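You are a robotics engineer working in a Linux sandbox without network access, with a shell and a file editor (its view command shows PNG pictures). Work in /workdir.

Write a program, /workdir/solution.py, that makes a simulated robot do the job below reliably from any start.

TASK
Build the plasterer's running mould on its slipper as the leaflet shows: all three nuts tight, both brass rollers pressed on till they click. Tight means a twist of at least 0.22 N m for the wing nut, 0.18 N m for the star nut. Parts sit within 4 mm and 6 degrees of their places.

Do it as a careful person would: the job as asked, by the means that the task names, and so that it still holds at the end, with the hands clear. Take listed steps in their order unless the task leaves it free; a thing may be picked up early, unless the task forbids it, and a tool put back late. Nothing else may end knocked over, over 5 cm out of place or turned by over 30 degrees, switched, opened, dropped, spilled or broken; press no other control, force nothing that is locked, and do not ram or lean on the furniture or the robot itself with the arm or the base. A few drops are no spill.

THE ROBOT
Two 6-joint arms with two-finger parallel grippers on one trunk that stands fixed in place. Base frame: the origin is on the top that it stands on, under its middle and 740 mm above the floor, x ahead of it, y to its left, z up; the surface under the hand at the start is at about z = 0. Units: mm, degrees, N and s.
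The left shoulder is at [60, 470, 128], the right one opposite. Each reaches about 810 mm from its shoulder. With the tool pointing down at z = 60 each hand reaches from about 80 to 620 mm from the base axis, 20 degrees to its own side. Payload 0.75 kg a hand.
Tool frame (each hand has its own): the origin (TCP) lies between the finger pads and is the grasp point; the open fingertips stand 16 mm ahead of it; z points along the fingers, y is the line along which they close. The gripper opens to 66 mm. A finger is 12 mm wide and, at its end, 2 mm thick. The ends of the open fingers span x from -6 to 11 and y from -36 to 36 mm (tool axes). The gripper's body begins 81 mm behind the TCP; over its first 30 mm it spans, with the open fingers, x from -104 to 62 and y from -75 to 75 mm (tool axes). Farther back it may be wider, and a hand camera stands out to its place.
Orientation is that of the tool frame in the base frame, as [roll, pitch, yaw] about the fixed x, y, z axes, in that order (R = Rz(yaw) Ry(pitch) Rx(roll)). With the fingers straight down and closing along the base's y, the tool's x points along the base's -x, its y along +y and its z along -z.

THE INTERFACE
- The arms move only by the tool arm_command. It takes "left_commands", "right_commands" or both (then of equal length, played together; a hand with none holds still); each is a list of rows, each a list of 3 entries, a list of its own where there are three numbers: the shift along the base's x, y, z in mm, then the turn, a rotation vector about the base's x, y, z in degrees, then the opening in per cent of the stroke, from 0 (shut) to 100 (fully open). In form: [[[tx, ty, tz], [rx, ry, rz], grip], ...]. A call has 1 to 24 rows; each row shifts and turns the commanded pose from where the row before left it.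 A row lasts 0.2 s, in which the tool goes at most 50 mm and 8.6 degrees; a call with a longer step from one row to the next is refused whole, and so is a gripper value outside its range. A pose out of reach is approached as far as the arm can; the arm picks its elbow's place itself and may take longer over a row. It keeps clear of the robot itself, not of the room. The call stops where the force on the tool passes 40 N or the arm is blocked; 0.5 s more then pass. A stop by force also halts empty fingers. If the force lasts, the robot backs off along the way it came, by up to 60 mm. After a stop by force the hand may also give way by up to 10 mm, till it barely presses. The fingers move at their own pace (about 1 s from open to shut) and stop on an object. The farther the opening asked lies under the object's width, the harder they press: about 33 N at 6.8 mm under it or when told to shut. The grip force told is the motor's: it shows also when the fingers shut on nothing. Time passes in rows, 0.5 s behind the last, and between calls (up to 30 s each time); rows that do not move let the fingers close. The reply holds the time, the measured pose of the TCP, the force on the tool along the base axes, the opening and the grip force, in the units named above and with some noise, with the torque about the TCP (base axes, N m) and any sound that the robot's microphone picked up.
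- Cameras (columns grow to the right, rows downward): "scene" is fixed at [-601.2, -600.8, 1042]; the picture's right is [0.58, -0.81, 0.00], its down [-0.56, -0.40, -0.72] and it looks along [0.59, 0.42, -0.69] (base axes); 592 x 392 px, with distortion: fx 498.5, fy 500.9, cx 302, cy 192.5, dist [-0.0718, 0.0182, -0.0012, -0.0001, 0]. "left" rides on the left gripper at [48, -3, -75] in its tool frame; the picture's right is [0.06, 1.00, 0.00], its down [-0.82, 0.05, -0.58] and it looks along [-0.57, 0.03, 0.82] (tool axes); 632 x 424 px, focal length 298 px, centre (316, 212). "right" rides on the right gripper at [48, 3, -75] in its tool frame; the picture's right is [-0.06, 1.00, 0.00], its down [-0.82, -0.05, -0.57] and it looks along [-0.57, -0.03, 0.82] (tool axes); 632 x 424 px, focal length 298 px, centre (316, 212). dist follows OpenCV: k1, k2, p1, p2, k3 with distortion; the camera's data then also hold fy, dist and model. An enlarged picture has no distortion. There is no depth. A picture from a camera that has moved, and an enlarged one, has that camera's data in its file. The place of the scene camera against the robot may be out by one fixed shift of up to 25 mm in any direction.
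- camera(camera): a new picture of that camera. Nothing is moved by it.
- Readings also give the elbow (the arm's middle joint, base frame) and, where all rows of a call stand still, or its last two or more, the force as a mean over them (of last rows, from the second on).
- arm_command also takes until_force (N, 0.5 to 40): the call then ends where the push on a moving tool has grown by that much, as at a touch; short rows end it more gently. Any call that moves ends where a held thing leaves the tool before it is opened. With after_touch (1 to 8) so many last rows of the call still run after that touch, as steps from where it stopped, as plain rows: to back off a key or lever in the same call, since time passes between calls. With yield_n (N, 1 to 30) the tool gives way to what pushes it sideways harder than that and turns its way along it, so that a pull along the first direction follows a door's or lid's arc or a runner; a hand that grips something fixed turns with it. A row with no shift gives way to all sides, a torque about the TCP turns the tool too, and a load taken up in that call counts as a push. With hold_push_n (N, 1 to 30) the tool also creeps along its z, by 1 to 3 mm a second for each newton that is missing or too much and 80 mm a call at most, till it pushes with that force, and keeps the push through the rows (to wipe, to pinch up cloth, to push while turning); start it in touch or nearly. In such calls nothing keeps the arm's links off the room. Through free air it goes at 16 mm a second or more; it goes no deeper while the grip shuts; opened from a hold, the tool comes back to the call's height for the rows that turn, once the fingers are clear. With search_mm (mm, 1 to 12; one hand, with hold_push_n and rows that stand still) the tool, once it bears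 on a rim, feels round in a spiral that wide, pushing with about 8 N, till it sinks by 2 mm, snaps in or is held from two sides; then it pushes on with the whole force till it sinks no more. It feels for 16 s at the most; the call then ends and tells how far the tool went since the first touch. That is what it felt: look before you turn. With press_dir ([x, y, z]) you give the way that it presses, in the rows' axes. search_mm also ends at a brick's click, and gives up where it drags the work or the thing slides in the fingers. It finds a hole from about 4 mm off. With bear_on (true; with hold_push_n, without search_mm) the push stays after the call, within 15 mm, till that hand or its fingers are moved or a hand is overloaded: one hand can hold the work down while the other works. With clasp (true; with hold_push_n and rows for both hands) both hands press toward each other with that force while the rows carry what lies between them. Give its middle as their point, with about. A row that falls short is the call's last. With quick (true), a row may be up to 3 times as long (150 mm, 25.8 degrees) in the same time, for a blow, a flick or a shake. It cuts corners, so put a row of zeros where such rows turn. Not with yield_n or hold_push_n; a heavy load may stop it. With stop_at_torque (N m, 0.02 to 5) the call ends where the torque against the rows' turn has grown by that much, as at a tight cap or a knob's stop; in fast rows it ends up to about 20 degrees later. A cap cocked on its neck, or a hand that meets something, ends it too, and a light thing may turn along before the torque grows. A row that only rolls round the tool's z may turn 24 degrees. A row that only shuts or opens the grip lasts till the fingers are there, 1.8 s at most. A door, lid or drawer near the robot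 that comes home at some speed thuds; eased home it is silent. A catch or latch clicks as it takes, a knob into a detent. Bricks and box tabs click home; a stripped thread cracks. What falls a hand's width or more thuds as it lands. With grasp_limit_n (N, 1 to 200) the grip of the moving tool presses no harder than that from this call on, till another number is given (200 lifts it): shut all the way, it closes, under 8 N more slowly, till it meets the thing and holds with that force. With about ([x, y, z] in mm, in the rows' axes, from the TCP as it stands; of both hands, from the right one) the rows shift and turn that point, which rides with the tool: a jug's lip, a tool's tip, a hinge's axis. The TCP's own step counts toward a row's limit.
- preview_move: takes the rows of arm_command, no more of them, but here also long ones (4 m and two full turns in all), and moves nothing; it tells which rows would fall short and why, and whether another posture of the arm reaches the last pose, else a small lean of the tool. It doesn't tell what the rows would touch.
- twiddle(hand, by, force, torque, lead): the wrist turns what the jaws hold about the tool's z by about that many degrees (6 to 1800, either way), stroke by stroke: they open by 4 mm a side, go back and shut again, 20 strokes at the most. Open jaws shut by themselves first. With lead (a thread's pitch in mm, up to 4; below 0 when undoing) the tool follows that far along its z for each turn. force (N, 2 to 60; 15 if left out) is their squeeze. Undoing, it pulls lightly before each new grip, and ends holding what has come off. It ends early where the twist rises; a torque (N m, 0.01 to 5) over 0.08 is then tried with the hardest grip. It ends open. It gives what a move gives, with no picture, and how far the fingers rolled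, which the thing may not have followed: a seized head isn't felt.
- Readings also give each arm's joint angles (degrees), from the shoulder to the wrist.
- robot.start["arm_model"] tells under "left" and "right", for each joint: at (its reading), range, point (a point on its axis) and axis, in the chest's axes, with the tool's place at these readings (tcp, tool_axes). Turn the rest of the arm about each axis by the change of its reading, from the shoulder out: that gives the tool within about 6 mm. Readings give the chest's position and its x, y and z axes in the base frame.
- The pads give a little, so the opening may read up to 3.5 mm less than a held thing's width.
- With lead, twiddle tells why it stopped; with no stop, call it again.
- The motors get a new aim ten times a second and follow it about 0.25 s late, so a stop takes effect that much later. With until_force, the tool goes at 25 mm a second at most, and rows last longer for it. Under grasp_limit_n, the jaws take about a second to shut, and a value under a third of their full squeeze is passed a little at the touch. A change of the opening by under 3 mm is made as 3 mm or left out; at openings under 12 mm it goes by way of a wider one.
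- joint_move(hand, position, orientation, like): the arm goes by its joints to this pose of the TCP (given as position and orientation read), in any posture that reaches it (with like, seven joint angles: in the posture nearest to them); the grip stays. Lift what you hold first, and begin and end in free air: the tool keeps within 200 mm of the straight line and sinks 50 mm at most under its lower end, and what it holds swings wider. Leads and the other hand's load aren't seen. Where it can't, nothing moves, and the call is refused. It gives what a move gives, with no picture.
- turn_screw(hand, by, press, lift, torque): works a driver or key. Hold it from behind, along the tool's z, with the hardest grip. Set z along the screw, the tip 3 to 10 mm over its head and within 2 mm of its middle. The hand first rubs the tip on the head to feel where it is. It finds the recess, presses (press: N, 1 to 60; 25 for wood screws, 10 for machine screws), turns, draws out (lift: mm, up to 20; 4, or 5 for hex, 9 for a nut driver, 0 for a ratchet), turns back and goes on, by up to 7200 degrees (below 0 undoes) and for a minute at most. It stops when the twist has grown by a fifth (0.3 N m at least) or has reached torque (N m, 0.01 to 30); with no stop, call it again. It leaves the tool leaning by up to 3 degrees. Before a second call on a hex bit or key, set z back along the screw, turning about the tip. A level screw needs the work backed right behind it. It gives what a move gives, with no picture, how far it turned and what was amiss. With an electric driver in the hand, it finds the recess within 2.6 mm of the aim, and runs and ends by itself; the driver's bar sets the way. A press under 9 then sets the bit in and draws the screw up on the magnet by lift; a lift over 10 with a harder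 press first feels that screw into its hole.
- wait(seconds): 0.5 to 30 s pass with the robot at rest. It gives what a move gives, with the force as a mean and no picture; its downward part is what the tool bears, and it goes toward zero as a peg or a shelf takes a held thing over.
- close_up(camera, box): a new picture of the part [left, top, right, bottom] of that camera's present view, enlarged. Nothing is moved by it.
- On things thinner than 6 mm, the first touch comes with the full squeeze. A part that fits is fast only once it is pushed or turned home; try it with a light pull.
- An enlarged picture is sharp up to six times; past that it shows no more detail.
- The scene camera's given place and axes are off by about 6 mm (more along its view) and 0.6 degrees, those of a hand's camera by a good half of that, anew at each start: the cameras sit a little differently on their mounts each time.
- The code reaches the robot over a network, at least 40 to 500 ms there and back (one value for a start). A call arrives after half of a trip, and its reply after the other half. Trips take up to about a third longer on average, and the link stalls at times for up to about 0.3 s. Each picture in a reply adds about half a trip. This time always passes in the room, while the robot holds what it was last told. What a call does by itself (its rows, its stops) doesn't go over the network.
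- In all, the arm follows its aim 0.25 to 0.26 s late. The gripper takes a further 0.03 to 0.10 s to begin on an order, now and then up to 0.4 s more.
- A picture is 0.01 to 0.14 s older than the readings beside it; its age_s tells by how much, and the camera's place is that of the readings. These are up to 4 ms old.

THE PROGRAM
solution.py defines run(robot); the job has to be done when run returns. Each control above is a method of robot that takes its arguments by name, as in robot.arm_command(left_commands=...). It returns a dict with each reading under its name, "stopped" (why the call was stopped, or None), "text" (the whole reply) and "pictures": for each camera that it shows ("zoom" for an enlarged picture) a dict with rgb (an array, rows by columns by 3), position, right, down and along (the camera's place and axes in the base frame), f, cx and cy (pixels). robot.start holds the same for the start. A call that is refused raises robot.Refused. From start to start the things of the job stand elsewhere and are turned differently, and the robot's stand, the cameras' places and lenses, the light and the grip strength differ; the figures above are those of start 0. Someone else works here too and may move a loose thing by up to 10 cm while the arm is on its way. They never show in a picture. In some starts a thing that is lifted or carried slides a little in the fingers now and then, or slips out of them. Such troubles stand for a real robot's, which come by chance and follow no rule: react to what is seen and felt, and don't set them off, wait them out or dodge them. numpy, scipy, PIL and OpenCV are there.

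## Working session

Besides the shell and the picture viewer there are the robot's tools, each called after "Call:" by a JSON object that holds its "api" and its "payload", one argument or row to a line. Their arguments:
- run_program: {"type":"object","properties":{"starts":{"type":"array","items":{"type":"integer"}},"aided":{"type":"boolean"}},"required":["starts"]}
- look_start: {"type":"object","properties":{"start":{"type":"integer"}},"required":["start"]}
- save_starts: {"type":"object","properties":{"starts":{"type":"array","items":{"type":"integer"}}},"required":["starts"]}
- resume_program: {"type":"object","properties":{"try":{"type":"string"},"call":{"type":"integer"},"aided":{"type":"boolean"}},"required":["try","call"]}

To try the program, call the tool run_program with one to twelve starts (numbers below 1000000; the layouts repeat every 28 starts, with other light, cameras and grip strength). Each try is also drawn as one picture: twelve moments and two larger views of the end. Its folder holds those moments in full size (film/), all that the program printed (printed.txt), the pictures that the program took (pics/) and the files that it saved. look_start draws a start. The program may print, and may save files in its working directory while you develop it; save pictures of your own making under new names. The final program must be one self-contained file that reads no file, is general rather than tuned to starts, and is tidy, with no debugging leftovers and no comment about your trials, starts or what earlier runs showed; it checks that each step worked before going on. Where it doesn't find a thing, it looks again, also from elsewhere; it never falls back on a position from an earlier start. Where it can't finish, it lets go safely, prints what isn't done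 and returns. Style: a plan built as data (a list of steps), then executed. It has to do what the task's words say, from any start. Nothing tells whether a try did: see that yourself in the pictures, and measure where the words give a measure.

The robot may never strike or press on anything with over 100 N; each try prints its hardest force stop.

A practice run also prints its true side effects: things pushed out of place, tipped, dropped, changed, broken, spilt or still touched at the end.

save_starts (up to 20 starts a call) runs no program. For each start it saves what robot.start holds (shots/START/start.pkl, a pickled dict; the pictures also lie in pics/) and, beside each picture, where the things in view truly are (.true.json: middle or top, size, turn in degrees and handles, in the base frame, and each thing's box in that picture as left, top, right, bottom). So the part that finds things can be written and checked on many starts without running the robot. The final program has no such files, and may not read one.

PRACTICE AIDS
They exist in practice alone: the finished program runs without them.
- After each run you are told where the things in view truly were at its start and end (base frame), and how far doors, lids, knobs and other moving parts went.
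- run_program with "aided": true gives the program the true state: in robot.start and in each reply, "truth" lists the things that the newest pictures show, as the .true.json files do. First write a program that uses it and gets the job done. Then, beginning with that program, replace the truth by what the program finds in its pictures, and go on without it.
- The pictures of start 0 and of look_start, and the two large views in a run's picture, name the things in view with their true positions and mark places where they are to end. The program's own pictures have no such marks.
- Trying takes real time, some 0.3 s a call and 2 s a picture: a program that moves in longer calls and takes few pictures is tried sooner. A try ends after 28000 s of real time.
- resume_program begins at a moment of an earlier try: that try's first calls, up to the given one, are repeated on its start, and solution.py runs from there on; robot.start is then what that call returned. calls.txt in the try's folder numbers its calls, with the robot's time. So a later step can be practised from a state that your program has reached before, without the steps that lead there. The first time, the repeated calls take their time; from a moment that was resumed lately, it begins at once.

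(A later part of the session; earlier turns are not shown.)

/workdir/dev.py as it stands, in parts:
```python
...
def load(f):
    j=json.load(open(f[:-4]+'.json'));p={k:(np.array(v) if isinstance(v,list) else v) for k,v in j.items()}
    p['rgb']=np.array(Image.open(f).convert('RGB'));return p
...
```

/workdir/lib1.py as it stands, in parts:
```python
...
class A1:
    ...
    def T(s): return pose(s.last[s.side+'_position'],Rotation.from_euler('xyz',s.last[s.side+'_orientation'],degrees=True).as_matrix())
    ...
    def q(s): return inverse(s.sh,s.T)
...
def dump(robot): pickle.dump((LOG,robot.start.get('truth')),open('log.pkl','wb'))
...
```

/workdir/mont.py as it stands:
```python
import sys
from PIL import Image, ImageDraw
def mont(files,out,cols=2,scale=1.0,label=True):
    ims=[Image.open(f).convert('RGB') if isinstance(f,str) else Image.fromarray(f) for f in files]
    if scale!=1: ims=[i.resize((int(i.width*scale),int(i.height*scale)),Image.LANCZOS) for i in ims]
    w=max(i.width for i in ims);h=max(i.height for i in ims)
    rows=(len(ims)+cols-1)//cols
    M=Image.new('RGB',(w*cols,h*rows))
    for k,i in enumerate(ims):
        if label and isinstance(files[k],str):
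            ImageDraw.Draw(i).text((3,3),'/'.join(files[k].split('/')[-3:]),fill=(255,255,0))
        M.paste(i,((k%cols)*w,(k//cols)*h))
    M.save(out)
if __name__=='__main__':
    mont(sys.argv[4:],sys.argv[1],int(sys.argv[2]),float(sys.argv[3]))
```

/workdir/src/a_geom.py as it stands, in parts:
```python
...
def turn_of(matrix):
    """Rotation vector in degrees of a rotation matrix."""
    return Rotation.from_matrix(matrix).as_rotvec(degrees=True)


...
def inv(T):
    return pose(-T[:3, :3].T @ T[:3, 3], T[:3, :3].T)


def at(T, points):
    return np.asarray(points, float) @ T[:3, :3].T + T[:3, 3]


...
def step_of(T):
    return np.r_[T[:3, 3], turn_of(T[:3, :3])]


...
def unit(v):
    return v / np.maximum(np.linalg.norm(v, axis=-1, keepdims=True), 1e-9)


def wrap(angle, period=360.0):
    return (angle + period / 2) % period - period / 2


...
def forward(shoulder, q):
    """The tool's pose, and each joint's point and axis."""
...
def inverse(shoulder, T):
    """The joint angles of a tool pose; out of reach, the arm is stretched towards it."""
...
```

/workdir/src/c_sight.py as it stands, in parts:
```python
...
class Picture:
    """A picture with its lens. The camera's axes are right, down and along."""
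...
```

View /workdir/v/a.png

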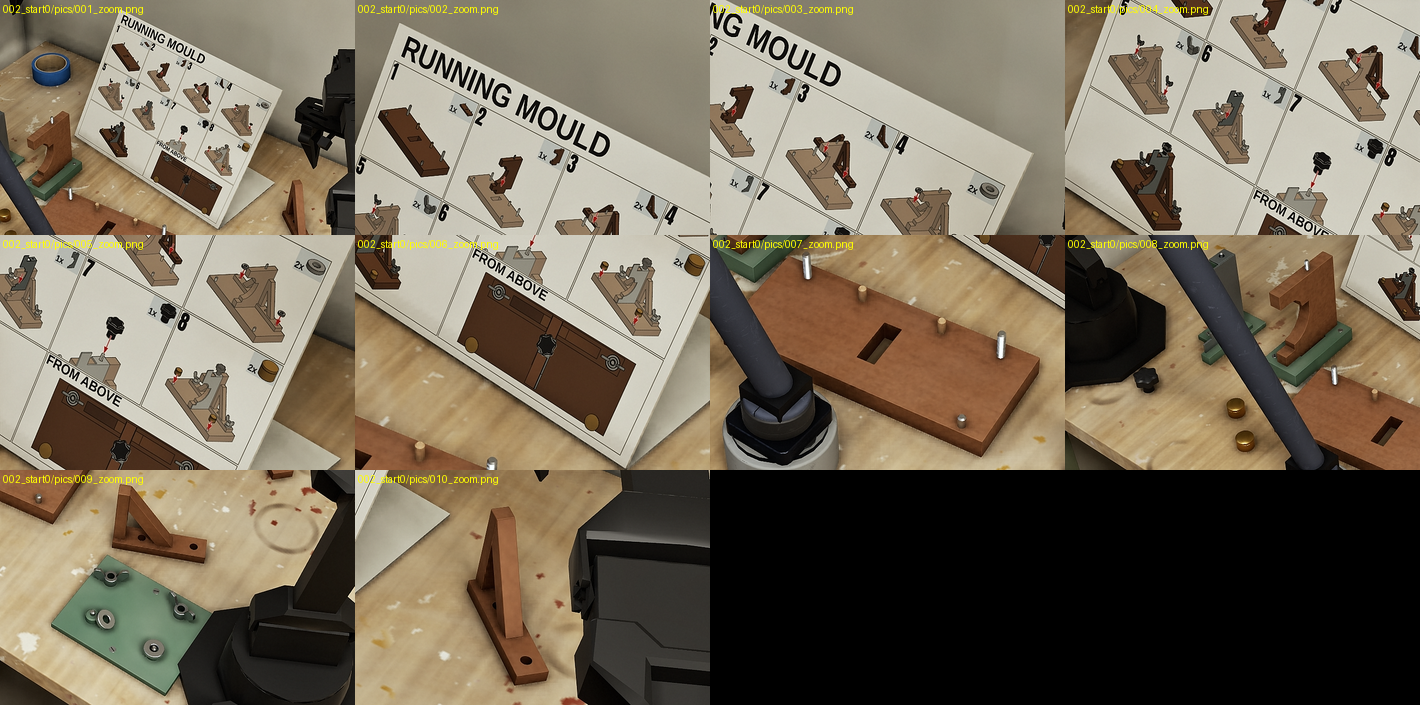

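```bash
cd /workdir && cat > fr.py <<'E'
exec(open('/workdir/dev2.py').read())
np.set_printoptions(precision=2,suppress=True,linewidth=200)
for run in ['007_start2','007_start5']:
    L=pickle.load(open(f'runs/{run}/log.pkl','rb'))[0];on=False;n=0
    for i,l in enumerate(L):
        if l[0]=='mark':
            on=l[1]=='friction';n+=on
            if on and n in(1,4): print('--');l=L[i-1];q0=None
            else: continue
        if on and l[0]=='cmd' and n in (1,4):
            side=l[1];sh=np.array([60,470 if side=='left' else -470,128.]);qc=inverse(sh,l[2]);qr=inverse(sh,l[3])
            if q0 is None:q0=qc;print(q0)
            print((qc-q0)[1].round(1),'read-q0',qr-q0,'err',qr-qc,np.array(l[4][side+'_force']))
E
OMP_NUM_THREADS=1 python3 fr.py
```

```text
--
[-68.88  23.85  56.26   0.    99.9    1.12]
0.0 read-q0 [-0.33 -0.48  1.26  0.1  -0.69 -0.41] err [-0.33 -0.48  1.26  0.1  -0.69 -0.41] [-2.   5.1 -3. ]
0.5 read-q0 [-0.04  0.05  1.1   0.52 -0.27  0.05] err [-0.34 -0.45  0.7   0.02 -0.67 -0.35] [-1.4  3.3 -1.5]
1.0 read-q0 [0.58 0.77 1.02 0.58 0.59 0.68] err [-0.02 -0.23  0.22 -0.42 -0.21 -0.12] [-1.7  5.2 -0.4]
1.5 read-q0 [0.84 1.08 1.13 1.13 0.95 1.05] err [-0.06 -0.42 -0.07 -0.37 -0.25 -0.15] [ 0.  -0.7  1.6]
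2.0 read-q0 [1.18 1.5  1.9  1.81 1.13 1.42] err [-0.02 -0.5   0.3  -0.19 -0.47 -0.18] [0.2 0.5 1.2]
2.0 read-q0 [1.19 1.53 1.91 1.92 1.18 1.45] err [-0.01 -0.47  0.31 -0.08 -0.42 -0.15] [-0.6  1.4 -0.4]
1.5 read-q0 [0.95 1.63 1.98 1.8  1.13 1.19] err [ 0.05  0.13  0.78  0.3  -0.07 -0.01] [-0.2  1.9 -2.3]
1.0 read-q0 [0.68 1.57 2.   1.24 0.49 0.8 ] err [ 0.08  0.57  1.2   0.24 -0.31 -0.  ] [-0.1  1.9 -1.3]
0.5 read-q0 [0.26 1.6  1.48 0.89 0.2  0.31] err [-0.04  1.1   1.08  0.39 -0.2  -0.09] [ 0.1 -1.  -0.9]
-0.0 read-q0 [ 0.2   1.39  0.72  0.14 -0.11  0.13] err [ 0.2   1.39  0.72  0.14 -0.11  0.13] [ 0.9 -1.1 -2.4]
-0.5 read-q0 [-0.27  0.66  0.53 -0.09 -0.69 -0.38] err [ 0.03  1.16  0.93  0.41 -0.29  0.02] [ 0.  -1.3 -2.5]
-1.0 read-q0 [-0.46  0.47 -0.5  -0.92 -0.87 -0.81] err [ 0.14  1.47  0.3   0.08 -0.07 -0.01] [ 0.5 -1.1 -0.5]
-1.5 read-q0 [-0.84 -0.02 -0.66 -1.12 -1.22 -1.2 ] err [ 0.06  1.48  0.54  0.38 -0.02 -0.  ] [ 1.  -2.4 -0.2]
-1.5 read-q0 [-0.84 -0.27 -0.73 -1.42 -1.4  -1.25] err [ 0.06  1.23  0.47  0.08 -0.2  -0.05] [ 1.6 -3.9  0.1]
-1.0 read-q0 [-0.82 -0.22 -0.66 -1.02 -1.32 -1.18] err [-0.22  0.78  0.14 -0.02 -0.52 -0.38] [ 1.8 -5.3  2.6]
-0.5 read-q0 [-0.47 -0.3  -0.08 -0.72 -1.21 -0.78] err [-0.17  0.2   0.32 -0.22 -0.81 -0.38] [ 0.7 -2.8  1.6]
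-0.0 read-q0 [-0.12 -0.3   0.96 -0.21 -0.96 -0.35] err [-0.12 -0.3   0.96 -0.21 -0.96 -0.35] [ 1.4 -1.5  0.7]
0.5 read-q0 [ 0.01 -0.14  1.15  0.41 -0.52 -0.02] err [-0.29 -0.64  0.75 -0.09 -0.92 -0.42] [ 0.5 -1.5  2.4]
1.0 read-q0 [0.21 0.47 1.48 1.07 0.12 0.49] err [-0.39 -0.53  0.68  0.07 -0.68 -0.31] [-1.7  2.3 -0.2]
--
[ 50.71 -14.26 104.99  -0.    89.27 -19.29]
0.0 read-q0 [-0.17  0.73 -0.69  0.59  0.7  -0.17] err [-0.17  0.73 -0.69  0.59  0.7  -0.17] [1.8 2.  1.4]
0.5 read-q0 [-0.14  0.55  0.35  0.77  0.54 -0.14] err [-0.44  0.05 -0.05  0.27  0.14 -0.54] [1.7 2.5 1.4]
1.0 read-q0 [0.27 0.58 0.39 1.12 1.   0.28] err [-0.33 -0.42 -0.41  0.12  0.2  -0.52] [1.2 0.3 1. ]
1.5 read-q0 [0.33 0.91 0.89 1.58 1.37 0.86] err [-0.57 -0.59 -0.31  0.08  0.17 -0.34] [0.5 0.4 0.6]
2.0 read-q0 [0.73 1.44 1.15 2.12 1.89 1.29] err [-0.47 -0.56 -0.45  0.12  0.29 -0.31] [-0.2 -0.1  0.7]
2.0 read-q0 [0.68 1.5  1.16 2.18 1.95 1.26] err [-0.52 -0.5  -0.44  0.18  0.35 -0.34] [-1.  -0.5 -0.2]
1.5 read-q0 [0.52 1.5  1.2  2.13 1.61 0.57] err [-0.38 -0.   -0.    0.63  0.41 -0.63] [0.  0.9 1. ]
1.0 read-q0 [0.41 1.37 1.24 1.58 1.1  0.34] err [-0.19  0.37  0.44  0.58  0.3  -0.46] [ 0.4  1.4 -0.7]
0.5 read-q0 [0.09 0.83 0.88 1.1  0.9  0.  ] err [-0.21  0.33  0.48  0.6   0.5  -0.4 ] [ 0.9  0.6 -1.5]
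-0.0 read-q0 [-0.23  0.45  0.49  0.63  0.57 -0.43] err [-0.23  0.45  0.49  0.63  0.57 -0.43] [ 0.   0.6 -1.3]
-0.5 read-q0 [-0.35  0.19 -0.    0.15  0.3  -0.55] err [-0.05  0.69  0.4   0.65  0.7  -0.15] [ 0.6  1.4 -0.6]
-1.0 read-q0 [-0.64 -0.59 -0.16 -0.44 -0.37 -0.93] err [-0.04  0.41  0.64  0.56  0.43 -0.13] [-0.1  0.5 -1.1]
-1.5 read-q0 [-1.03 -0.96 -0.57 -0.82 -0.81 -1.4 ] err [-0.13  0.54  0.63  0.68  0.39 -0.2 ] [ 0.9  0.3 -1.2]
-1.5 read-q0 [-1.02 -1.04 -0.59 -0.88 -0.84 -1.38] err [-0.12  0.46  0.61  0.62  0.36 -0.18] [ 0.4  0.9 -1. ]
-1.0 read-q0 [-0.87 -1.14 -0.51 -0.77 -0.87 -1.13] err [-0.27 -0.14  0.29  0.23 -0.07 -0.33] [1.3 1.1 0.8]
-0.5 read-q0 [-0.71 -1.09 -0.52 -0.16 -0.26 -0.9 ] err [-0.41 -0.59 -0.12  0.34  0.14 -0.5 ] [ 0.6 -0.7  0.5]
-0.0 read-q0 [-0.16 -0.56 -0.06  0.14 -0.07 -0.36] err [-0.16 -0.56 -0.06  0.14 -0.07 -0.36] [0.4 0.1 0.7]
0.5 read-q0 [ 0.06 -0.08  0.29  0.66  0.34 -0.05] err [-0.24 -0.58 -0.11  0.16 -0.06 -0.45] [-0.2 -0.3  0. ]
1.0 read-q0 [0.25 0.41 0.61 1.16 0.85 0.56] err [-0.35 -0.59 -0.19  0.16  0.05 -0.24] [0.2 0.7 1.1]
--
[-68.88  23.85  56.26   0.    99.9    1.12]
0.0 read-q0 [-0.15  0.45 -0.27  0.11  0.12 -0.13] err [-0.15  0.45 -0.27  0.11  0.12 -0.13] [-2.4  5.3 -2.5]
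0.5 read-q0 [0.06 0.56 0.25 0.63 0.08 0.17] err [-0.24  0.06 -0.15  0.13 -0.32 -0.23] [-1.1  2.4 -0.9]
1.0 read-q0 [0.44 1.   0.3  0.76 0.48 0.57] err [-0.16 -0.   -0.5  -0.24 -0.32 -0.23] [-0.6 -0.5  1.6]
1.5 read-q0 [0.72 1.44 0.83 1.33 0.79 1.07] err [-0.18 -0.06 -0.37 -0.17 -0.41 -0.13] [-1.  -0.3  1.4]
2.0 read-q0 [1.11 1.81 1.48 1.82 1.14 1.55] err [-0.09 -0.19 -0.12 -0.18 -0.46 -0.05] [-0.6 -0.3  1.4]
2.0 read-q0 [1.13 1.74 1.64 2.01 1.03 1.51] err [-0.07 -0.26  0.04  0.01 -0.57 -0.09] [-0.4  0.6  0.8]
1.5 read-q0 [0.98 1.72 1.62 1.8  1.19 1.32] err [ 0.08  0.22  0.42  0.3  -0.01  0.12] [-0.8  0.4 -1. ]
1.0 read-q0 [0.63 1.82 1.22 1.24 0.72 0.96] err [ 0.03  0.82  0.42  0.24 -0.08  0.16] [ 1.2 -0.9 -0.5]
0.5 read-q0 [0.37 1.74 0.88 0.71 0.56 0.69] err [0.07 1.24 0.48 0.21 0.16 0.29] [-0.7  0.5 -1. ]
-0.0 read-q0 [0.01 1.57 0.48 0.35 0.14 0.17] err [0.01 1.57 0.48 0.35 0.14 0.17] [ 0.6 -0.4 -1.3]
-0.5 read-q0 [-0.33  0.75  0.41 -0.09 -0.56 -0.25] err [-0.03  1.25  0.81  0.41 -0.16  0.15] [ 1.5 -2.8 -0.3]
-1.0 read-q0 [-0.66  0.18  0.08 -0.72 -1.26 -0.66] err [-0.06  1.18  0.88  0.28 -0.46  0.14] [ 0.3 -2.  -1.3]
-1.5 read-q0 [-0.8  -0.03 -0.69 -1.33 -1.37 -0.9 ] err [ 0.1   1.47  0.51  0.17 -0.17  0.3 ] [-0.1 -0.7 -1.1]
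-1.5 read-q0 [-0.87  0.02 -0.88 -1.33 -1.24 -0.97] err [ 0.03  1.52  0.32  0.17 -0.04  0.23] [ 0.4 -0.5 -1.1]
-1.0 read-q0 [-0.84  0.01 -0.85 -1.13 -1.15 -0.92] err [-0.24  1.01 -0.05 -0.13 -0.35 -0.12] [ 1.4 -4.   0.1]
-0.5 read-q0 [-0.55 -0.12 -0.41 -0.83 -0.96 -0.57] err [-0.25  0.38 -0.01 -0.33 -0.56 -0.17] [ 0.5 -2.8  1.3]
-0.0 read-q0 [-0.22 -0.06  0.05 -0.22 -0.68 -0.15] err [-0.22 -0.06  0.05 -0.22 -0.68 -0.15] [ 0.1 -1.6  1.2]
0.5 read-q0 [-0.01  0.36  0.09  0.42  0.24  0.16] err [-0.31 -0.14 -0.31 -0.08 -0.16 -0.24] [0.1 1.3 0. ]
1.0 read-q0 [0.43 0.61 0.78 0.77 0.5  0.66] err [-0.17 -0.39 -0.02 -0.23 -0.3  -0.14] [ 0.  -0.3  0.7]
--
[ 50.71 -14.26 104.99  -0.    89.27 -19.29]
0.0 read-q0 [-0.56  0.79 -0.82  0.75  0.31 -0.77] err [-0.56  0.79 -0.82  0.75  0.31 -0.77] [1.7 1.3 2. ]
0.5 read-q0 [-0.53  0.83 -0.44  0.93  0.57 -0.23] err [-0.83  0.33 -0.84  0.43  0.17 -0.63] [0.9 2.  0.8]
1.0 read-q0 [0.07 0.75 0.5  1.16 0.63 0.47] err [-0.53 -0.25 -0.3   0.16 -0.17 -0.33] [0.6 0.5 2.1]
1.5 read-q0 [0.27 1.06 0.77 1.76 1.08 0.68] err [-0.63 -0.44 -0.43  0.26 -0.12 -0.52] [1.5 0.2 1. ]
2.0 read-q0 [0.65 1.62 1.18 2.14 1.58 1.2 ] err [-0.55 -0.38 -0.42  0.14 -0.02 -0.4 ] [0.5 0.  0.2]
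2.0 read-q0 [0.69 1.67 1.17 2.11 1.63 1.24] err [-0.51 -0.33 -0.43  0.11  0.03 -0.36] [-0.3  0.1  0.9]
1.5 read-q0 [0.46 1.71 1.17 2.09 1.61 0.92] err [-0.44  0.21 -0.03  0.59  0.41 -0.28] [1.2 1.8 0.8]
1.0 read-q0 [0.06 1.5  1.2  1.74 1.16 0.49] err [-0.54  0.5   0.4   0.74  0.36 -0.31] [ 0.4  0.9 -1. ]
0.5 read-q0 [ 0.08  1.11  0.79  1.    1.   -0.  ] err [-0.22  0.61  0.39  0.5   0.6  -0.4 ] [ 0.2  1.1 -0.7]
-0.0 read-q0 [-0.42  0.56  0.59  0.75  0.29 -0.62] err [-0.42  0.56  0.59  0.75  0.29 -0.62] [ 0.6  0.2 -1.1]
-0.5 read-q0 [-0.76  0.18  0.12  0.53  0.   -0.96] err [-0.46  0.68  0.52  1.03  0.4  -0.56] [-0.9  0.5 -0.8]
-1.0 read-q0 [-0.83 -0.31 -0.25 -0.15 -0.45 -1.22] err [-0.23  0.69  0.55  0.85  0.35 -0.42] [-0.2 -1.  -1.6]
-1.5 read-q0 [-1.28 -0.87 -0.49 -0.72 -0.96 -1.65] err [-0.38  0.63  0.71  0.78  0.24 -0.45] [-0.2  0.6 -1.6]
-1.5 read-q0 [-1.31 -0.9  -0.51 -0.68 -0.99 -1.67] err [-0.41  0.6   0.69  0.82  0.21 -0.47] [-0.8  0.6 -2.3]
-1.0 read-q0 [-0.99 -0.94 -0.5  -0.57 -1.03 -1.36] err [-0.39  0.06  0.3   0.43 -0.23 -0.56] [ 0.   1.  -0.1]
-0.5 read-q0 [-0.9  -0.82 -0.5  -0.18 -0.77 -1.18] err [-0.6  -0.32 -0.1   0.32 -0.37 -0.78] [-0.5 -0.7  0.7]
-0.0 read-q0 [-0.57 -0.54 -0.1   0.28 -0.43 -0.37] err [-0.57 -0.54 -0.1   0.28 -0.43 -0.37] [ 0.5 -0.4  0.9]
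0.5 read-q0 [-0.3   0.2   0.03  0.88  0.29 -0.01] err [-0.6  -0.3  -0.37  0.38 -0.11 -0.41] [-0.2  1.5  1.1]
1.0 read-q0 [-0.03  0.56  0.56  1.35  0.5   0.36] err [-0.63 -0.44 -0.24  0.35 -0.3  -0.44] [-0.8  1.2  1.7]
```

```bash
cd /workdir && cat > fr.py <<'E'
exec(open('/workdir/dev2.py').read())
np.set_printoptions(precision=2,suppress=True,linewidth=220)
for run in ['007_start2']:
    L=pickle.load(open(f'runs/{run}/log.pkl','rb'))[0];on=False;n=0
    for i,l in enumerate(L):
        if l[0]=='mark':
            on=l[1]=='friction';n+=on
            if on and n in(1,4): print('--');l=L[i-1];q0=None
            else: continue
        if on and l[0]=='cmd' and n in (1,4):
            side=l[1];sh=np.array([60,470 if side=='left' else -470,128.]);qc=inverse(sh,l[2]);qr=inverse(sh,l[3]);qj=np.array(l[4][side+'_joint angles'])
            o='right' if side=='left' else 'left'
            if q0 is None:q0=qc;print(q0,qj)
            print((qc-q0)[1].round(1),'err',np.delete(qj,2)-qc,'idle',np.array(l[4][o+'_position']),np.array(l[4][o+'_orientation']),np.array(l[4][o+'_joint angles'])[[0,1,3,5]])
    M=[]
    for l in L:
        if l[0]=='pic' and l[1]=='left': M.append(inv(l[3])@Picture(l[2]).told)
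    print(np.array([step_of(inv(M[0])@m) for m in M[:10]]))
E
OMP_NUM_THREADS=1 python3 fr.py
```

```text
--
[-68.88  23.85  56.26   0.    99.9    1.12] [69.2 23.5  0.  57.3 -0.1 99.3 -0.8]
0.0 err [138.08  -0.35   1.04  -0.1   -0.6   -1.92] idle [ 326.7 -420.   280.2] [ 180.    -0.3 -179.6] [ 10.6 -15.7  96.7  99.4]
0.5 err [137.48  -0.35   0.54  -1.    -0.6   -2.72] idle [ 326.8 -420.   280.3] [ 180.    -0.3 -179.6] [ 10.6 -15.7  96.7  99.4]
1.0 err [136.58  -0.15   0.14  -1.6   -0.2   -3.82] idle [ 326.9 -420.   280.4] [ 180.    -0.3 -179.6] [ 10.6 -15.7  96.7  99.4]
1.5 err [136.08  -0.35  -0.06  -2.7   -0.3   -4.52] idle [ 327.  -420.   280.4] [ 180.    -0.3 -179.6] [ 10.6 -15.7  96.6  99.4]
2.0 err [135.38  -0.35   0.14  -3.8   -0.4   -5.32] idle [ 327.1 -420.   280.5] [ 180.    -0.3 -179.6] [ 10.6 -15.7  96.6  99.3]
2.0 err [135.38  -0.35   0.14  -3.9   -0.3   -5.32] idle [ 327.2 -420.1  280.5] [ 180.    -0.3 -179.6] [ 10.6 -15.7  96.6  99.3]
1.5 err [135.88   0.25   0.54  -3.3    0.    -4.62] idle [ 327.2 -420.1  280.5] [ 180.    -0.2 -179.6] [ 10.5 -15.6  96.6  99.3]
1.0 err [136.48   0.75   0.94  -2.3   -0.1   -3.92] idle [ 327.5 -420.1  280.6] [ 180.    -0.2 -179.6] [ 10.5 -15.6  96.6  99.3]
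0.5 err [137.18   1.25   0.84  -1.4    0.    -3.02] idle [ 327.6 -420.1  280.6] [ 180.    -0.2 -179.6] [ 10.5 -15.6  96.6  99.3]
-0.0 err [137.58   1.45   0.54  -0.2    0.    -2.42] idle [ 327.6 -420.1  280.7] [ 180.    -0.2 -179.6] [ 10.5 -15.6  96.6  99.3]
-0.5 err [138.28   1.25   0.74   0.6   -0.2   -1.52] idle [ 327.7 -420.2  280.7] [ 180.    -0.2 -179.6] [ 10.5 -15.6  96.5  99.3]
-1.0 err [138.78   1.55   0.14   1.9    0.    -0.72] idle [ 327.8 -420.2  280.8] [ 180.    -0.2 -179.6] [ 10.5 -15.6  96.5  99.3]
-1.5 err [139.48   1.65   0.34   2.6    0.1    0.18] idle [ 327.8 -420.2  280.8] [ 180.    -0.2 -179.7] [ 10.5 -15.6  96.5  99.3]
-1.5 err [139.48   1.35   0.24   3.    -0.1    0.18] idle [ 327.9 -420.2  280.8] [ 180.    -0.2 -179.7] [ 10.5 -15.6  96.5  99.3]
-1.0 err [139.18   0.85   0.04   2.    -0.5   -0.32] idle [ 327.9 -420.2  280.8] [ 180.    -0.2 -179.7] [ 10.5 -15.6  96.5  99.3]
-0.5 err [138.58   0.35   0.14   1.2   -0.7   -1.12] idle [ 328.  -420.2  280.9] [ 180.    -0.2 -179.7] [ 10.5 -15.6  96.5  99.3]
-0.0 err [137.88  -0.15   0.74   0.2   -0.8   -1.92] idle [ 328.  -420.3  280.9] [ 180.    -0.2 -179.7] [ 10.5 -15.6  96.5  99.3]
0.5 err [137.48  -0.55   0.64  -0.9   -0.9   -2.62] idle [ 328.  -420.3  280.9] [ 180.    -0.2 -179.7] [ 10.5 -15.6  96.5  99.3]
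1.0 err [136.88  -0.45   0.64  -2.    -0.7   -3.62] idle [ 327.8 -420.1  280.9] [ 180.    -0.1 -179.7] [ 10.5 -15.6  96.5  99.3]
--
[ 50.71 -14.26 104.99  -0.    89.27 -19.29] [ 50.6 -13.4   0.  104.1   0.6  90.  -19.5]
0.0 err [-0.11  0.86 -0.89  0.6   0.73 -0.21] idle [330.7 418.9 281.4] [ 179.7   -0.1 -179.9] [ 10.9 -15.   95.9  99.4]
0.5 err [-0.41  0.16 -0.19  0.3   0.23 -0.61] idle [330.7 418.9 281.5] [ 179.7   -0.1 -179.9] [ 10.9 -15.   95.9  99.4]
1.0 err [-0.31 -0.34 -0.49  0.1   0.23 -0.51] idle [330.7 418.9 281.6] [ 179.7   -0.1 -179.9] [ 10.9 -15.   95.9  99.4]
1.5 err [-0.51 -0.44 -0.49  0.    0.23 -0.31] idle [330.7 418.9 281.6] [ 179.7   -0.1 -179.9] [ 10.9 -15.   95.8  99.4]
2.0 err [-0.51 -0.44 -0.59  0.1   0.33 -0.41] idle [330.7 418.9 281.7] [ 179.7   -0.1 -179.9] [ 10.9 -15.1  95.8  99.4]
2.0 err [-0.51 -0.44 -0.49  0.1   0.43 -0.41] idle [330.5 418.8 281.4] [ 179.7   -0.1 -179.9] [ 10.9 -15.1  95.8  99.4]
1.5 err [-0.31  0.06 -0.09  0.6   0.53 -0.71] idle [330.5 418.9 281.4] [ 179.7   -0.1 -179.9] [ 10.9 -15.1  95.8  99.4]
1.0 err [-0.21  0.46  0.31  0.6   0.43 -0.51] idle [330.4 418.9 281.5] [ 179.7    0.  -179.9] [ 10.9 -15.1  95.8  99.4]
0.5 err [-0.21  0.46  0.41  0.6   0.53 -0.41] idle [330.4 418.9 281.5] [ 179.7    0.  -179.9] [ 10.9 -15.1  95.8  99.4]
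-0.0 err [-0.21  0.46  0.41  0.6   0.63 -0.41] idle [330.4 418.9 281.6] [ 179.7    0.  -179.9] [ 10.9 -15.1  95.8  99.4]
-0.5 err [-0.11  0.76  0.31  0.6   0.73 -0.21] idle [330.4 418.9 281.6] [ 179.7    0.  -179.9] [ 10.9 -15.1  95.8  99.4]
-1.0 err [-0.01  0.46  0.51  0.6   0.43 -0.11] idle [330.4 418.9 281.7] [ 179.7    0.  -179.9] [ 10.9 -15.1  95.8  99.4]
-1.5 err [-0.11  0.56  0.61  0.6   0.43 -0.21] idle [330.4 418.9 281.7] [ 179.7    0.  -179.9] [ 10.9 -15.1  95.8  99.4]
-1.5 err [-0.11  0.46  0.61  0.6   0.33 -0.21] idle [330.4 418.9 281.8] [ 179.7    0.  -179.9] [ 10.9 -15.1  95.8  99.4]
-1.0 err [-0.31 -0.04  0.11  0.2  -0.07 -0.41] idle [330.4 418.9 281.8] [ 179.7    0.  -179.9] [ 10.9 -15.1  95.8  99.4]
-0.5 err [-0.41 -0.44 -0.29  0.3   0.23 -0.61] idle [330.4 418.9 281.8] [ 179.7    0.  -179.9] [ 10.9 -15.1  95.8  99.4]
-0.0 err [-0.21 -0.54 -0.19  0.2   0.03 -0.41] idle [330.4 418.9 281.9] [ 179.7    0.  -179.9] [ 10.9 -15.1  95.8  99.4]
0.5 err [-0.31 -0.54 -0.29  0.2   0.03 -0.51] idle [330.4 418.9 281.9] [ 179.7    0.  -179.9] [ 10.9 -15.1  95.8  99.4]
1.0 err [-0.31 -0.44 -0.29  0.1   0.13 -0.21] idle [330.3 418.9 281.9] [ 179.7    0.  -179.9] [ 10.9 -15.1  95.8  99.4]
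[[ 0.    0.    0.    0.    0.    0.  ]
 [-0.4  -0.81 -1.1   0.06 -0.14 -0.18]
 [-0.04 -0.49 -0.47 -0.03  0.01 -0.01]
 [ 0.68 -0.69 -0.49  0.18  0.01  0.04]
 [ 0.79 -0.58 -0.47  0.09  0.08 -0.05]
 [-0.23 -0.83 -0.21 -0.02 -0.08 -0.05]
 [-0.61 -0.77 -0.52  0.06 -0.05 -0.12]
 [-0.02 -0.5  -0.07 -0.08  0.03  0.02]
 [ 0.18 -0.46 -0.32  0.05  0.01  0.01]
 [-0.08 -0.84 -0.58 -0.06  0.18 -0.19]]
```

```bash
cd /workdir && cat > em0.py <<'E'
exec(open('/workdir/dev2.py').read())
np.set_printoptions(precision=2,suppress=True,linewidth=220)
V,obj,par=pickle.load(open('fit.pkl','rb'))
D=[]
for v in V:
    if v['side']=='scene' or v['p']['f']>300 or v['q']<.5 or v['n']<150: continue
    pic=Picture(v['p']);Tr=pic.told@inv(v['M0']);Tt=v['cam']@inv(v['M'])
    D.append(dict(run=v['run'],side=v['side'],Tr=Tr,Tt=Tt,q=v['q'],n=v['n']))
pickle.dump(D,open('em.pkl','wb'));pickle.dump((obj,par),open('par.pkl','wb'))
from collections import Counter
print(Counter((d['run'],d['side']) for d in D))
for d in D:
    if d['run']=='007_start2':
        sh=np.array([60,470 if d['side']=='left' else -470,128.]);q=inverse(sh,d['Tr'])
        print(d['side'][0],q.round(0),wrap(inverse(sh,d['Tt'])-q),d['Tt'][:3,3]-d['Tr'][:3,3],round(d['q'],2),d['n'])
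E
OMP_NUM_THREADS=1 python3 em0.py
```

```text
Counter({('007_start2', 'right'): 28, ('007_start2', 'left'): 25, ('007_start5', 'left'): 24, ('007_start5', 'right'): 24, ('007_start9', 'left'): 24, ('007_start9', 'right'): 24, ('004_start2', 'left'): 15, ('004_start2', 'right'): 9})
l [-68.  11.  76.  -0.  94.  21.] [ 0.04  0.95 -1.37  2.9   2.77 -0.67] [8.25 7.26 0.63] 0.71 483
l [-71.  23.  53.   1. 106. -97.] [-0.15  1.52 -2.45  3.32  3.19 -0.79] [8.26 5.61 0.91] 0.65 519
l [-67.   5.  80.  -0.  96.  29.] [-0.05  1.14 -1.57  3.05  2.87 -0.75] [8.22 6.67 1.08] 0.68 736
l [-64.  17.  68.  -1.  96. 106.] [-0.16  1.53 -2.32  3.2   3.54 -0.76] [7.56 6.83 0.71] 0.75 741
l [-70.  30.  41.  -1. 111.  90.] [-0.22  2.09 -3.65  3.16  4.28 -0.94] [6.32 6.65 0.69] 0.74 675
l [-60. -22. 105. -10.  79.  -8.] [ 0.37  1.05 -0.98  2.64  2.48 -0.31] [ 7.84  7.7  -3.27] 0.74 517
l [-61. -15. 105.   1.  90. -65.] [ 0.2   1.06 -1.15  3.2   2.21 -0.33] [9.68 7.52 1.4 ] 0.68 586
l [-65.   6.  73.  -0. 101.  29.] [-0.17  1.1  -1.6   3.12  2.92 -0.9 ] [7.07 7.03 1.15] 0.66 728
l [-62.  23.  57.  -6. 109.  57.] [-0.26  1.64 -2.62  3.1   3.61 -1.16] [6.1  6.4  0.84] 0.71 645
l [-72.   9.  72.  10. 117.   8.] [ 0.06  0.95 -1.39  3.27  2.57 -0.53] [7.94 5.9  4.7 ] 0.7 606
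l [-67.  22.  51.   0. 108.  21.] [-0.07  1.47 -2.51  2.93  3.49 -0.86] [6.7  7.   1.26] 0.67 438
l [-63.  16.  59.  -1. 106.  61.] [-0.19  1.5  -2.27  3.05  3.33 -0.98] [6.4  6.49 0.63] 0.7 670
l [-66.  -3.  93.   0.  90.  11.] [ 0.13  0.93 -1.05  2.99  2.39 -0.53] [8.97 7.32 0.4 ] 0.76 688
l [-66.  17.  56.  -1. 108.  75.] [-0.16  1.57 -2.45  3.12  3.54 -0.93] [6.84 6.72 0.77] 0.64 563
l [-73.   3.  77.   1. 101. -26.] [ 0.11  1.06 -1.46  3.01  2.66 -0.68] [9.55 5.95 1.31] 0.66 457
l [-44.  -4.  93.  -8. 101.  54.] [-0.22  1.44 -1.54  3.21  2.77 -0.96] [5.78 8.17 0.15] 0.7 1002
l [-68.  30.  37.  -1. 114.  57.] [-0.24  2.   -3.49  3.01  4.19 -1.07] [5.11 7.14 0.32] 0.7 478
l [-60.  30.  42. -12. 114.  25.] [-0.28  2.08 -3.64  2.95  4.01 -1.46] [ 5.58  6.23 -0.5 ] 0.7 443
l [-60.  11.  72.  -1.  98.  77.] [-0.07  1.48 -2.04  2.99  3.27 -0.78] [7.26 7.04 0.3 ] 0.71 718
l [-66.  19.  51.  -1. 110.  50.] [-0.19  1.39 -2.21  3.01  3.24 -0.93] [6.04 6.69 0.57] 0.67 545
l [-69.  11.  70.  -0.  99.  25.] [-0.04  0.97 -1.35  2.98  2.73 -0.8 ] [7.93 6.98 0.38] 0.67 523
l [-65. -22. 110.   7.  89.  25.] [ 0.71  0.99 -0.88  2.77  2.    0.04] [10.34  7.81  1.46] 0.64 881
l [-67.   6.  80.   0.  94.  16.] [ 0.33  1.03 -1.33  2.69  2.65 -0.37] [9.46 7.38 0.19] 0.71 490
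l [-65.  24.  55.  -1. 102. 108.] [-0.21  2.01 -3.26  3.19  4.05 -0.85] [7.13 6.03 0.55] 0.72 730
r [  64.   17.   75.    0.   91. -132.] [-0.06 -0.25  0.7   0.48 -0.7   0.26] [-1.26  0.19 -1.78] 0.75 622
r [ 61.  12.  71.   1. 100. -56.] [-0.11 -0.48  1.07  0.66 -1.06  0.18] [-1.46  0.38 -2.09] 0.73 660
r [ 61.   8.  83.   1.  91. -73.] [ 0.04 -0.49  0.89  0.47 -0.81  0.4 ] [-2.2  -0.04 -1.23] 0.7 631
r [67.  1. 84.  0. 96.  5.] [ 0.06 -0.79  1.58  0.54 -1.46  0.35] [-2.61 -0.5  -3.26] 0.75 359
r [ 65.   9.  81.  -0.  93. -37.] [-0.13 -0.26  0.7   0.66 -0.72  0.22] [-1.38  0.28 -1.93] 0.74 546
r [  69.   21.   75.    0.   86. -117.] [-0.14 -0.16  0.73  0.58 -0.76  0.19] [-0.98 -0.   -2.51] 0.74 371
r [69. 10. 83. -0. 87. 47.] [ 0.04 -0.4   1.05  0.45 -1.08  0.37] [-2.01 -0.03 -2.65] 0.83 423
r [ 63.   5.  95.   1.  81. -40.] [-0.05 -0.45  1.04  0.54 -1.05  0.39] [-1.92 -0.41 -2.4 ] 0.76 540
r [ 70.  19.  79.   1.  83. -97.] [-0.23 -0.09  0.58  0.73 -0.6   0.11] [-0.85 -0.1  -2.25] 0.62 350
r [ 52. -14.  94.   1. 100. -61.] [-0.22 -0.47  0.8   0.74 -0.81  0.08] [-1.48  0.44 -1.79] 0.73 793
r [ 67.   5.  95.   1.  80. -28.] [-0.11 -0.4   0.83  0.6  -0.77  0.23] [-1.69 -0.64 -1.6 ] 0.76 550
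r [ 65.   7.  84.   1.  90. -17.] [-0.17 -0.42  0.98  0.71 -1.   -0.02] [-1.42 -0.02 -2.22] 0.7 521
r [ 57.  -8. 107.   1.  83. -66.] [ 0.01 -0.43  0.75  0.53 -0.73  0.39] [-2.15  0.06 -1.54] 0.72 722
r [70. -5. 89. -0. 91.  9.] [ 0.01 -0.43  0.91  0.59 -0.9   0.3 ] [-2.18  0.15 -2.11] 0.72 412
r [ 71.  25.  52.  -3. 113. -23.] [ 0.01 -0.73  1.66  0.63 -1.46  0.36] [-1.98  0.46 -2.89] 0.76 547
r [  47.  -36.  125.   -1.   76. -149.] [ 0.16 -0.44  0.59  0.35 -0.57  0.43] [-1.81  0.72 -1.38] 0.71 691
r [ 67.  17.  73.   1.  91. -62.] [-0.07 -0.39  0.93  0.57 -0.86  0.24] [-1.62 -0.12 -1.82] 0.76 485
r [ 65.  18.  62.   1. 101. -83.] [ 0.01 -0.4   0.86  0.47 -0.83  0.25] [-1.61  0.58 -1.32] 0.72 475
r [ 62. -26. 115.  -0.  91.  46.] [-0.37 -0.34  0.53  0.79 -0.5  -0.1 ] [-1.49  0.07 -1.46] 0.86 482
r [ 63.   6.  82.   1.  93. -71.] [-0.05 -0.43  0.88  0.55 -0.84  0.23] [-1.76  0.03 -1.66] 0.68 607
r [ 56.  -5. 102.  14.  81.   8.] [-0.08 -0.47  0.91  0.54 -0.95  0.28] [-1.47 -0.01 -1.5 ] 0.77 359
r [ 73.   9.  80.  -1. 107.  87.] [ 0.02 -0.19  0.75  0.6  -0.77  0.34] [-2.07  0.4  -2.77] 0.76 578
r [ 64.  10.  84.   1.  87. -88.] [-0.07 -0.25  0.65  0.5  -0.64  0.32] [-1.38  0.05 -1.58] 0.69 373
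r [ 61.  13.  73.   8.  96. -12.] [-0.22 -0.52  1.21  0.74 -1.19  0.02] [-1.07  0.11 -2.11] 0.67 539
r [ 47. -26. 112.  31.  48. -39.] [-0.5   0.32  0.13  1.09 -0.43 -0.34] [ 2.69  0.95 -0.65] 0.7 201
r [ 47. -26. 112.  31.  48. -39.] [-0.5   0.58 -0.07  1.15 -0.39 -0.45] [ 3.36  1.88 -0.75] 0.66 201
r [ 47. -26. 112.  31.  48. -39.] [-0.31  0.75 -0.14  1.04 -0.57 -0.35] [ 3.42  3.03 -1.09] 0.66 200
r [ 65. -26. 143.  29.  73.  64.] [ 0.3  -0.96  1.03  0.29 -1.19  0.9 ] [-1.68 -1.01 -2.07] 0.72 555
l [-72. -18. 125. -29.  91. -58.] [ 0.98  0.62 -0.59  3.55  2.93  0.34] [11.62 10.86 -1.91] 0.58 518
```

```bash
cd /workdir && cat > em1.py <<'E'
exec(open('/workdir/dev2.py').read())
np.set_printoptions(precision=2,suppress=True,linewidth=220)
D=pickle.load(open('em.pkl','rb'))
def feats(d):
    sh=np.array([60,470 if d['side']=='left' else -470,128.]);q=inverse(sh,d['Tr']);T,pts,ax=forward(sh,q)
    P=np.r_[T[:2,3],20]  # errors taken at the bench below the tool
    tw=lambda p,a: np.r_[np.radians(np.cross(a,P-p)),a]
    Jq=np.array([tw(p,a) for p,a in zip(pts,ax)]).T
    e=d['Tt']@inv(d['Tr']);y=np.r_[at(e,P)-P,turn_of(e[:3,:3])]
    F={'q':Jq,'base':np.eye(6)[:,:3],'tilt':np.array([tw(sh,X),tw(sh,Y)]).T}
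    masses=[(sh+(pts[2]-sh)/2,.8),(pts[2]+(pts[3]-pts[2])*.5,.7),(pts[3]+T[:3,2]*80,.8)]
    tq=np.array([sum(m*9.81*np.cross(p-pts[j],-Z)@ax[j]/1000 for k,(p,m) in enumerate(masses) if k>=[0,0,1,2,2,2][j]) for j in range(6)])
    F['grav']=(Jq*tq)[:,1:3];F['gravw']=(Jq*tq)[:,3:5]
    F['gain']=Jq*np.radians(q)
    F['tool']=np.vstack([T[:3,:3],np.zeros((3,3))]);F['toolr']=np.array([tw(T[:3,3],T[:3,i]) for i in range(2)]).T
    F['len']=np.array([np.r_[unit(pts[2]-sh),0,0,0],np.r_[unit(pts[3]-pts[2]),0,0,0]]).T
    F['sin']=np.c_[Jq*np.sin(np.radians(q)),Jq*np.cos(np.radians(q))]
    return F,y,q
W=1/np.array([.4,.4,.7,.15,.15,.1])
for model in(['q'],['q','base'],['q','grav'],['q','grav','gravw'],['q','base','grav'],['q','base','tilt'],['q','base','tool'],['q','base','gain'],['q','base','tool','toolr'],['q','base','grav','gravw','tool','toolr']):
    print(model)
    for key in [(r,s) for r in('007_start2','007_start5','007_start9') for s in('left','right')]:
        dd=[feats(d) for d in D if (d['run'],d['side'])==key][:24]
        A=np.vstack([np.hstack([F[m] for m in model])*W[:,None] for F,y,q in dd]);b=np.concatenate([y*W for F,y,q in dd])
        x=np.linalg.solve(A.T@A+np.eye(A.shape[1])/25,A.T@b);r=(b-A@x).reshape(-1,6)/W
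        print('  ',key[0][-1],key[1][0],'rms',np.sqrt((r**2).mean(0)),x)
E
OMP_NUM_THREADS=1 python3 em1.py
```

```text
['q']
   2 l rms [1.05 0.62 1.34 0.2  0.23 0.09] [-0.26  0.97 -1.54  3.18  2.88 -1.06]
   2 r rms [0.31 0.3  0.73 0.12 0.12 0.05] [-0.12 -0.34  0.82  0.63 -0.83  0.19]
   5 l rms [0.51 0.52 0.6  0.09 0.11 0.04] [-0.75  0.74 -0.65  3.18  1.17  0.12]
   5 r rms [0.74 1.12 0.69 0.23 0.2  0.04] [ 0.45 -0.43  0.71  0.6  -1.54 -4.11]
   9 l rms [0.37 0.51 0.54 0.13 0.1  0.04] [ 0.97 -0.44  0.19 -2.88 -0.15 -2.25]
   9 r rms [0.89 0.58 0.43 0.13 0.14 0.09] [-0.8   0.19  0.24  1.07  0.71 -0.21]
['q', 'base']
   2 l rms [0.75 0.75 0.52 0.17 0.13 0.1 ] [-0.89  0.3  -0.72  3.06  2.84 -1.71  6.55 -1.47 -0.38]
   2 r rms [0.26 0.26 0.46 0.12 0.11 0.05] [-0.29  0.07  0.57  0.61 -1.01  0.02 -2.11 -1.52  1.43]
   5 l rms [0.46 0.39 0.44 0.05 0.1  0.04] [-1.14  0.56 -0.23  3.14  1.   -0.27  3.48  0.25  0.92]
   5 r rms [0.39 0.54 0.39 0.22 0.17 0.03] [-0.56  0.19  0.05  0.44 -1.5  -5.11 -8.25  0.46  0.58]
   9 l rms [0.32 0.45 0.42 0.1  0.11 0.04] [ 0.95 -0.21 -0.08 -2.91 -0.17 -2.28 -0.37  1.64 -0.06]
   9 r rms [0.73 0.38 0.43 0.14 0.16 0.07] [-0.42  0.02  0.58  1.15  0.53  0.15  3.01 -0.43  0.86]
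['q', 'grav']
   2 l rms [1.08 0.6  0.95 0.24 0.21 0.1 ] [-0.26  1.41 -1.79  3.18  2.96 -1.06 -0.07  0.04]
   2 r rms [0.32 0.3  0.55 0.12 0.11 0.05] [-0.12 -0.62  0.55  0.63 -0.85  0.19  0.05  0.09]
   5 l rms [0.52 0.47 0.44 0.09 0.1  0.04] [-0.75  0.99 -2.02  3.18  1.32  0.12 -0.02  0.35]
   5 r rms [0.78 1.08 0.42 0.22 0.21 0.04] [ 0.44 -0.81  0.06  0.61 -1.55 -4.12  0.07  0.2 ]
   9 l rms [0.38 0.51 0.45 0.11 0.11 0.04] [ 0.97 -0.51  0.78 -2.88 -0.19 -2.26  0.01 -0.16]
   9 r rms [0.86 0.59 0.48 0.12 0.15 0.09] [-0.8   0.09 -0.45  1.07  0.71 -0.21  0.02  0.21]
['q', 'grav', 'gravw']
   2 l rms [0.98 0.61 0.96 0.25 0.2  0.1 ] [-0.24  1.44 -1.28  3.18  2.96 -1.04 -0.07 -0.11 -1.09  0.31]
   2 r rms [0.29 0.31 0.53 0.13 0.11 0.05] [-0.12 -0.62  1.2   0.63 -0.84  0.2   0.05 -0.11  0.37  0.27]
   5 l rms [0.5  0.46 0.45 0.09 0.1  0.04] [-0.75  1.01 -1.8   3.18  1.32  0.12 -0.02  0.28 -0.44  0.32]
   5 r rms [0.73 1.05 0.4  0.22 0.21 0.04] [ 0.45 -0.79  3.29  0.62 -1.53 -4.11  0.07 -0.77  0.57  1.55]
   9 l rms [0.37 0.5  0.43 0.11 0.12 0.04] [ 0.97 -0.51  1.13 -2.89 -0.2  -2.25  0.   -0.26  0.15  0.18]
   9 r rms [0.78 0.54 0.49 0.1  0.14 0.09] [-0.79  0.1  -1.35  1.    0.72 -0.2   0.02  0.48 -0.8  -0.42]
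['q', 'base', 'grav']
   2 l rms [0.74 0.77 0.54 0.16 0.13 0.09] [-0.9   0.18  0.23  3.06  2.72 -1.72  6.77 -1.69  0.08  0.01 -0.22]
   2 r rms [0.26 0.26 0.46 0.12 0.1  0.05] [-0.29 -0.09  0.74  0.61 -1.02  0.02 -1.99 -1.21  1.35  0.02 -0.03]
   5 l rms [0.45 0.4  0.43 0.06 0.1  0.04] [-1.12  0.73 -0.5   3.14  1.03 -0.26  3.25  0.5   1.   -0.01  0.05]
   5 r rms [0.38 0.53 0.43 0.2  0.18 0.03] [-0.58 -0.2   0.3   0.44 -1.5  -5.13 -7.92  1.34  0.38  0.04 -0.02]
   9 l rms [0.32 0.41 0.39 0.12 0.09 0.04] [ 0.95  0.01  0.49 -2.91 -0.26 -2.28 -0.5   2.05  0.43 -0.03 -0.17]
   9 r rms [0.74 0.34 0.42 0.11 0.16 0.08] [-0.4  -0.22  0.61  1.14  0.51  0.16  3.29 -0.01  0.96  0.04  0.03]
['q', 'base', 'tilt']
   2 l rms [0.76 0.71 0.5  0.17 0.12 0.08] [-0.92 -0.05 -0.84  3.41  2.97 -1.68  5.12 -2.35 -1.05  0.15  0.49]
   2 r rms [0.17 0.24 0.42 0.12 0.1  0.04] [-0.31 -0.07  0.61  0.87 -1.    0.01 -1.04 -1.73  1.26 -0.2  -0.23]
   5 l rms [0.39 0.36 0.37 0.05 0.08 0.05] [-1.09 -0.4  -0.15  2.83  1.05 -0.3   4.88  0.16  0.34  0.9   0.04]
   5 r rms [0.41 0.53 0.38 0.21 0.17 0.03] [-0.55 -0.43  0.12  0.41 -1.5  -5.11 -8.18  0.85  0.54 -0.47  0.3 ]
   9 l rms [0.37 0.33 0.32 0.1  0.08 0.03] [ 0.93 -0.1  -0.14 -2.68 -0.15 -2.26 -1.4   1.29 -0.16 -0.19  0.22]
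   9 r rms [0.7  0.27 0.36 0.09 0.12 0.04] [-0.46  0.59  0.54  1.44  0.52  0.12  3.82 -1.29  0.88  0.29 -0.59]
['q', 'base', 'tool']
   2 l rms [0.37 0.41 0.41 0.17 0.13 0.09] [-1.08  0.17 -0.24  3.05  2.5  -1.89  8.99 -1.09 -0.36 -0.45 -1.42 -1.51]
   2 r rms [0.23 0.27 0.46 0.12 0.1  0.05] [-0.28  0.06  0.58  0.61 -1.01  0.03 -1.93 -1.45  1.73 -0.01  0.14  0.33]
   5 l rms [0.23 0.38 0.41 0.05 0.1  0.04] [-1.03  0.49 -0.29  3.15  1.14 -0.17  3.   -1.18 -0.4   0.67 -0.33 -0.43]
   5 r rms [0.22 0.27 0.37 0.22 0.16 0.03] [-0.19  0.14 -0.05  0.46 -1.36 -4.74 -5.64 -0.48 -0.43 -0.15  0.82 -0.12]
   9 l rms [0.19 0.28 0.45 0.1  0.1  0.04] [ 0.95 -0.15 -0.09 -2.92 -0.23 -2.26 -0.89  1.85  0.87  0.65  0.14  0.52]
   9 r rms [0.37 0.29 0.47 0.15 0.16 0.07] [-0.24  0.09  0.39  1.16  0.62  0.34  3.73 -0.56  1.2   0.86  0.62  0.93]
['q', 'base', 'gain']
   2 l rms [0.74 0.72 0.44 0.16 0.13 0.08] [-0.77  0.14  0.54  3.07  2.45 -1.65  6.49 -2.08  2.09  0.07 -0.34 -0.38 -0.18 -0.11 -0.02]
   2 r rms [0.26 0.26 0.46 0.12 0.1  0.05] [-0.22 -0.01  0.55  0.61 -0.92  0.04 -1.87 -1.28  1.08 -0.05  0.13  0.02 -0.08 -0.02 -0.  ]
   5 l rms [0.43 0.4  0.43 0.06 0.1  0.04] [-0.96  0.65 -0.15  3.14  1.08 -0.21  3.01  0.26  1.19  0.1  -0.14 -0.08  0.13 -0.07 -0.01]
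   5 r rms [0.36 0.46 0.39 0.2  0.19 0.04] [-0.96 -0.15  0.59  0.44 -0.72 -5.16 -7.76  2.14 -0.91  0.32  0.07 -0.26  0.18 -0.36  0.01]
   9 l rms [0.25 0.31 0.43 0.1  0.09 0.05] [ 1.17 -0.15 -0.77 -2.9  -0.33 -2.32 -0.2   1.75 -1.13  0.21  0.23  0.29  0.23  0.23  0.01]
   9 r rms [0.64 0.36 0.43 0.12 0.14 0.07] [-0.5   0.1   0.45  1.08  0.51  0.21  2.65 -0.72  0.68  0.06  0.13  0.02  0.46  0.03  0.07]
['q', 'base', 'tool', 'toolr']
   2 l rms [0.33 0.38 0.37 0.06 0.09 0.07] [-1.09  0.14 -0.29  3.25  2.53 -1.86  7.74 -1.56 -0.73  0.07 -0.33 -1.52  0.27 -0.13]
   2 r rms [0.23 0.27 0.46 0.1  0.11 0.05] [-0.27  0.06  0.58  0.58 -1.01  0.04 -2.04 -1.38  1.82  0.14  0.04  0.41 -0.03 -0.04]
   5 l rms [0.23 0.37 0.42 0.06 0.08 0.04] [-1.03  0.47 -0.28  3.12  1.12 -0.17  3.08 -0.94 -0.47  0.4  -0.33 -0.39  0.    0.06]
   5 r rms [0.18 0.25 0.36 0.1  0.1  0.03] [-0.12  0.07  0.01  0.4  -1.42 -4.67 -5.63 -0.65 -0.22 -0.37  0.05  0.19 -0.24  0.06]
   9 l rms [0.18 0.22 0.35 0.06 0.07 0.04] [ 0.97 -0.22 -0.03 -2.9  -0.34 -2.24 -1.38  2.37  0.73  0.55  1.    0.57  0.2   0.02]
   9 r rms [0.32 0.29 0.43 0.13 0.12 0.07] [-0.29 -0.02  0.47  1.23  0.49  0.3   3.59 -1.18  1.06  0.27 -0.06  1.   -0.17  0.16]
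['q', 'base', 'grav', 'gravw', 'tool', 'toolr']
   2 l rms [0.29 0.36 0.37 0.05 0.09 0.06] [-1.13  0.29  1.52  3.24  2.34 -1.9   8.04 -1.54  1.88 -0.03 -0.47  0.76  0.59  0.15 -0.34  0.1   0.27 -0.14]
   2 r rms [0.2  0.27 0.48 0.1  0.11 0.05] [-0.27 -0.02 -0.22  0.58 -1.02  0.04 -2.05 -1.18  0.55  0.01  0.25 -0.01 -0.65  0.17  0.06 -0.84 -0.03 -0.05]
   5 l rms [0.23 0.37 0.42 0.06 0.08 0.04] [-1.03  0.49 -0.07  3.11  1.07 -0.17  3.08 -0.89 -0.48 -0.   -0.05 -0.03 -0.05  0.4  -0.33 -0.62 -0.    0.06]
   5 r rms [0.17 0.24 0.37 0.08 0.1  0.03] [-0.09 -0.39 -0.38  0.41 -1.46 -4.64 -4.85  0.4  -0.44  0.05  0.2   0.42 -0.36 -0.36  0.09  0.09 -0.25  0.09]
   9 l rms [0.16 0.2  0.35 0.06 0.06 0.04] [ 0.95 -0.09  0.3  -2.89 -0.38 -2.26 -1.38  2.43 -0.03 -0.02 -0.1  -0.13 -0.2   0.58  0.87 -0.5   0.18  0.01]
   9 r rms [0.33 0.23 0.4  0.1  0.11 0.07] [-0.32 -0.35 -0.17  1.23  0.47  0.26  3.6  -0.69  1.02  0.05  0.24 -0.08 -0.01  0.26 -0.25  0.88 -0.18  0.19]
```

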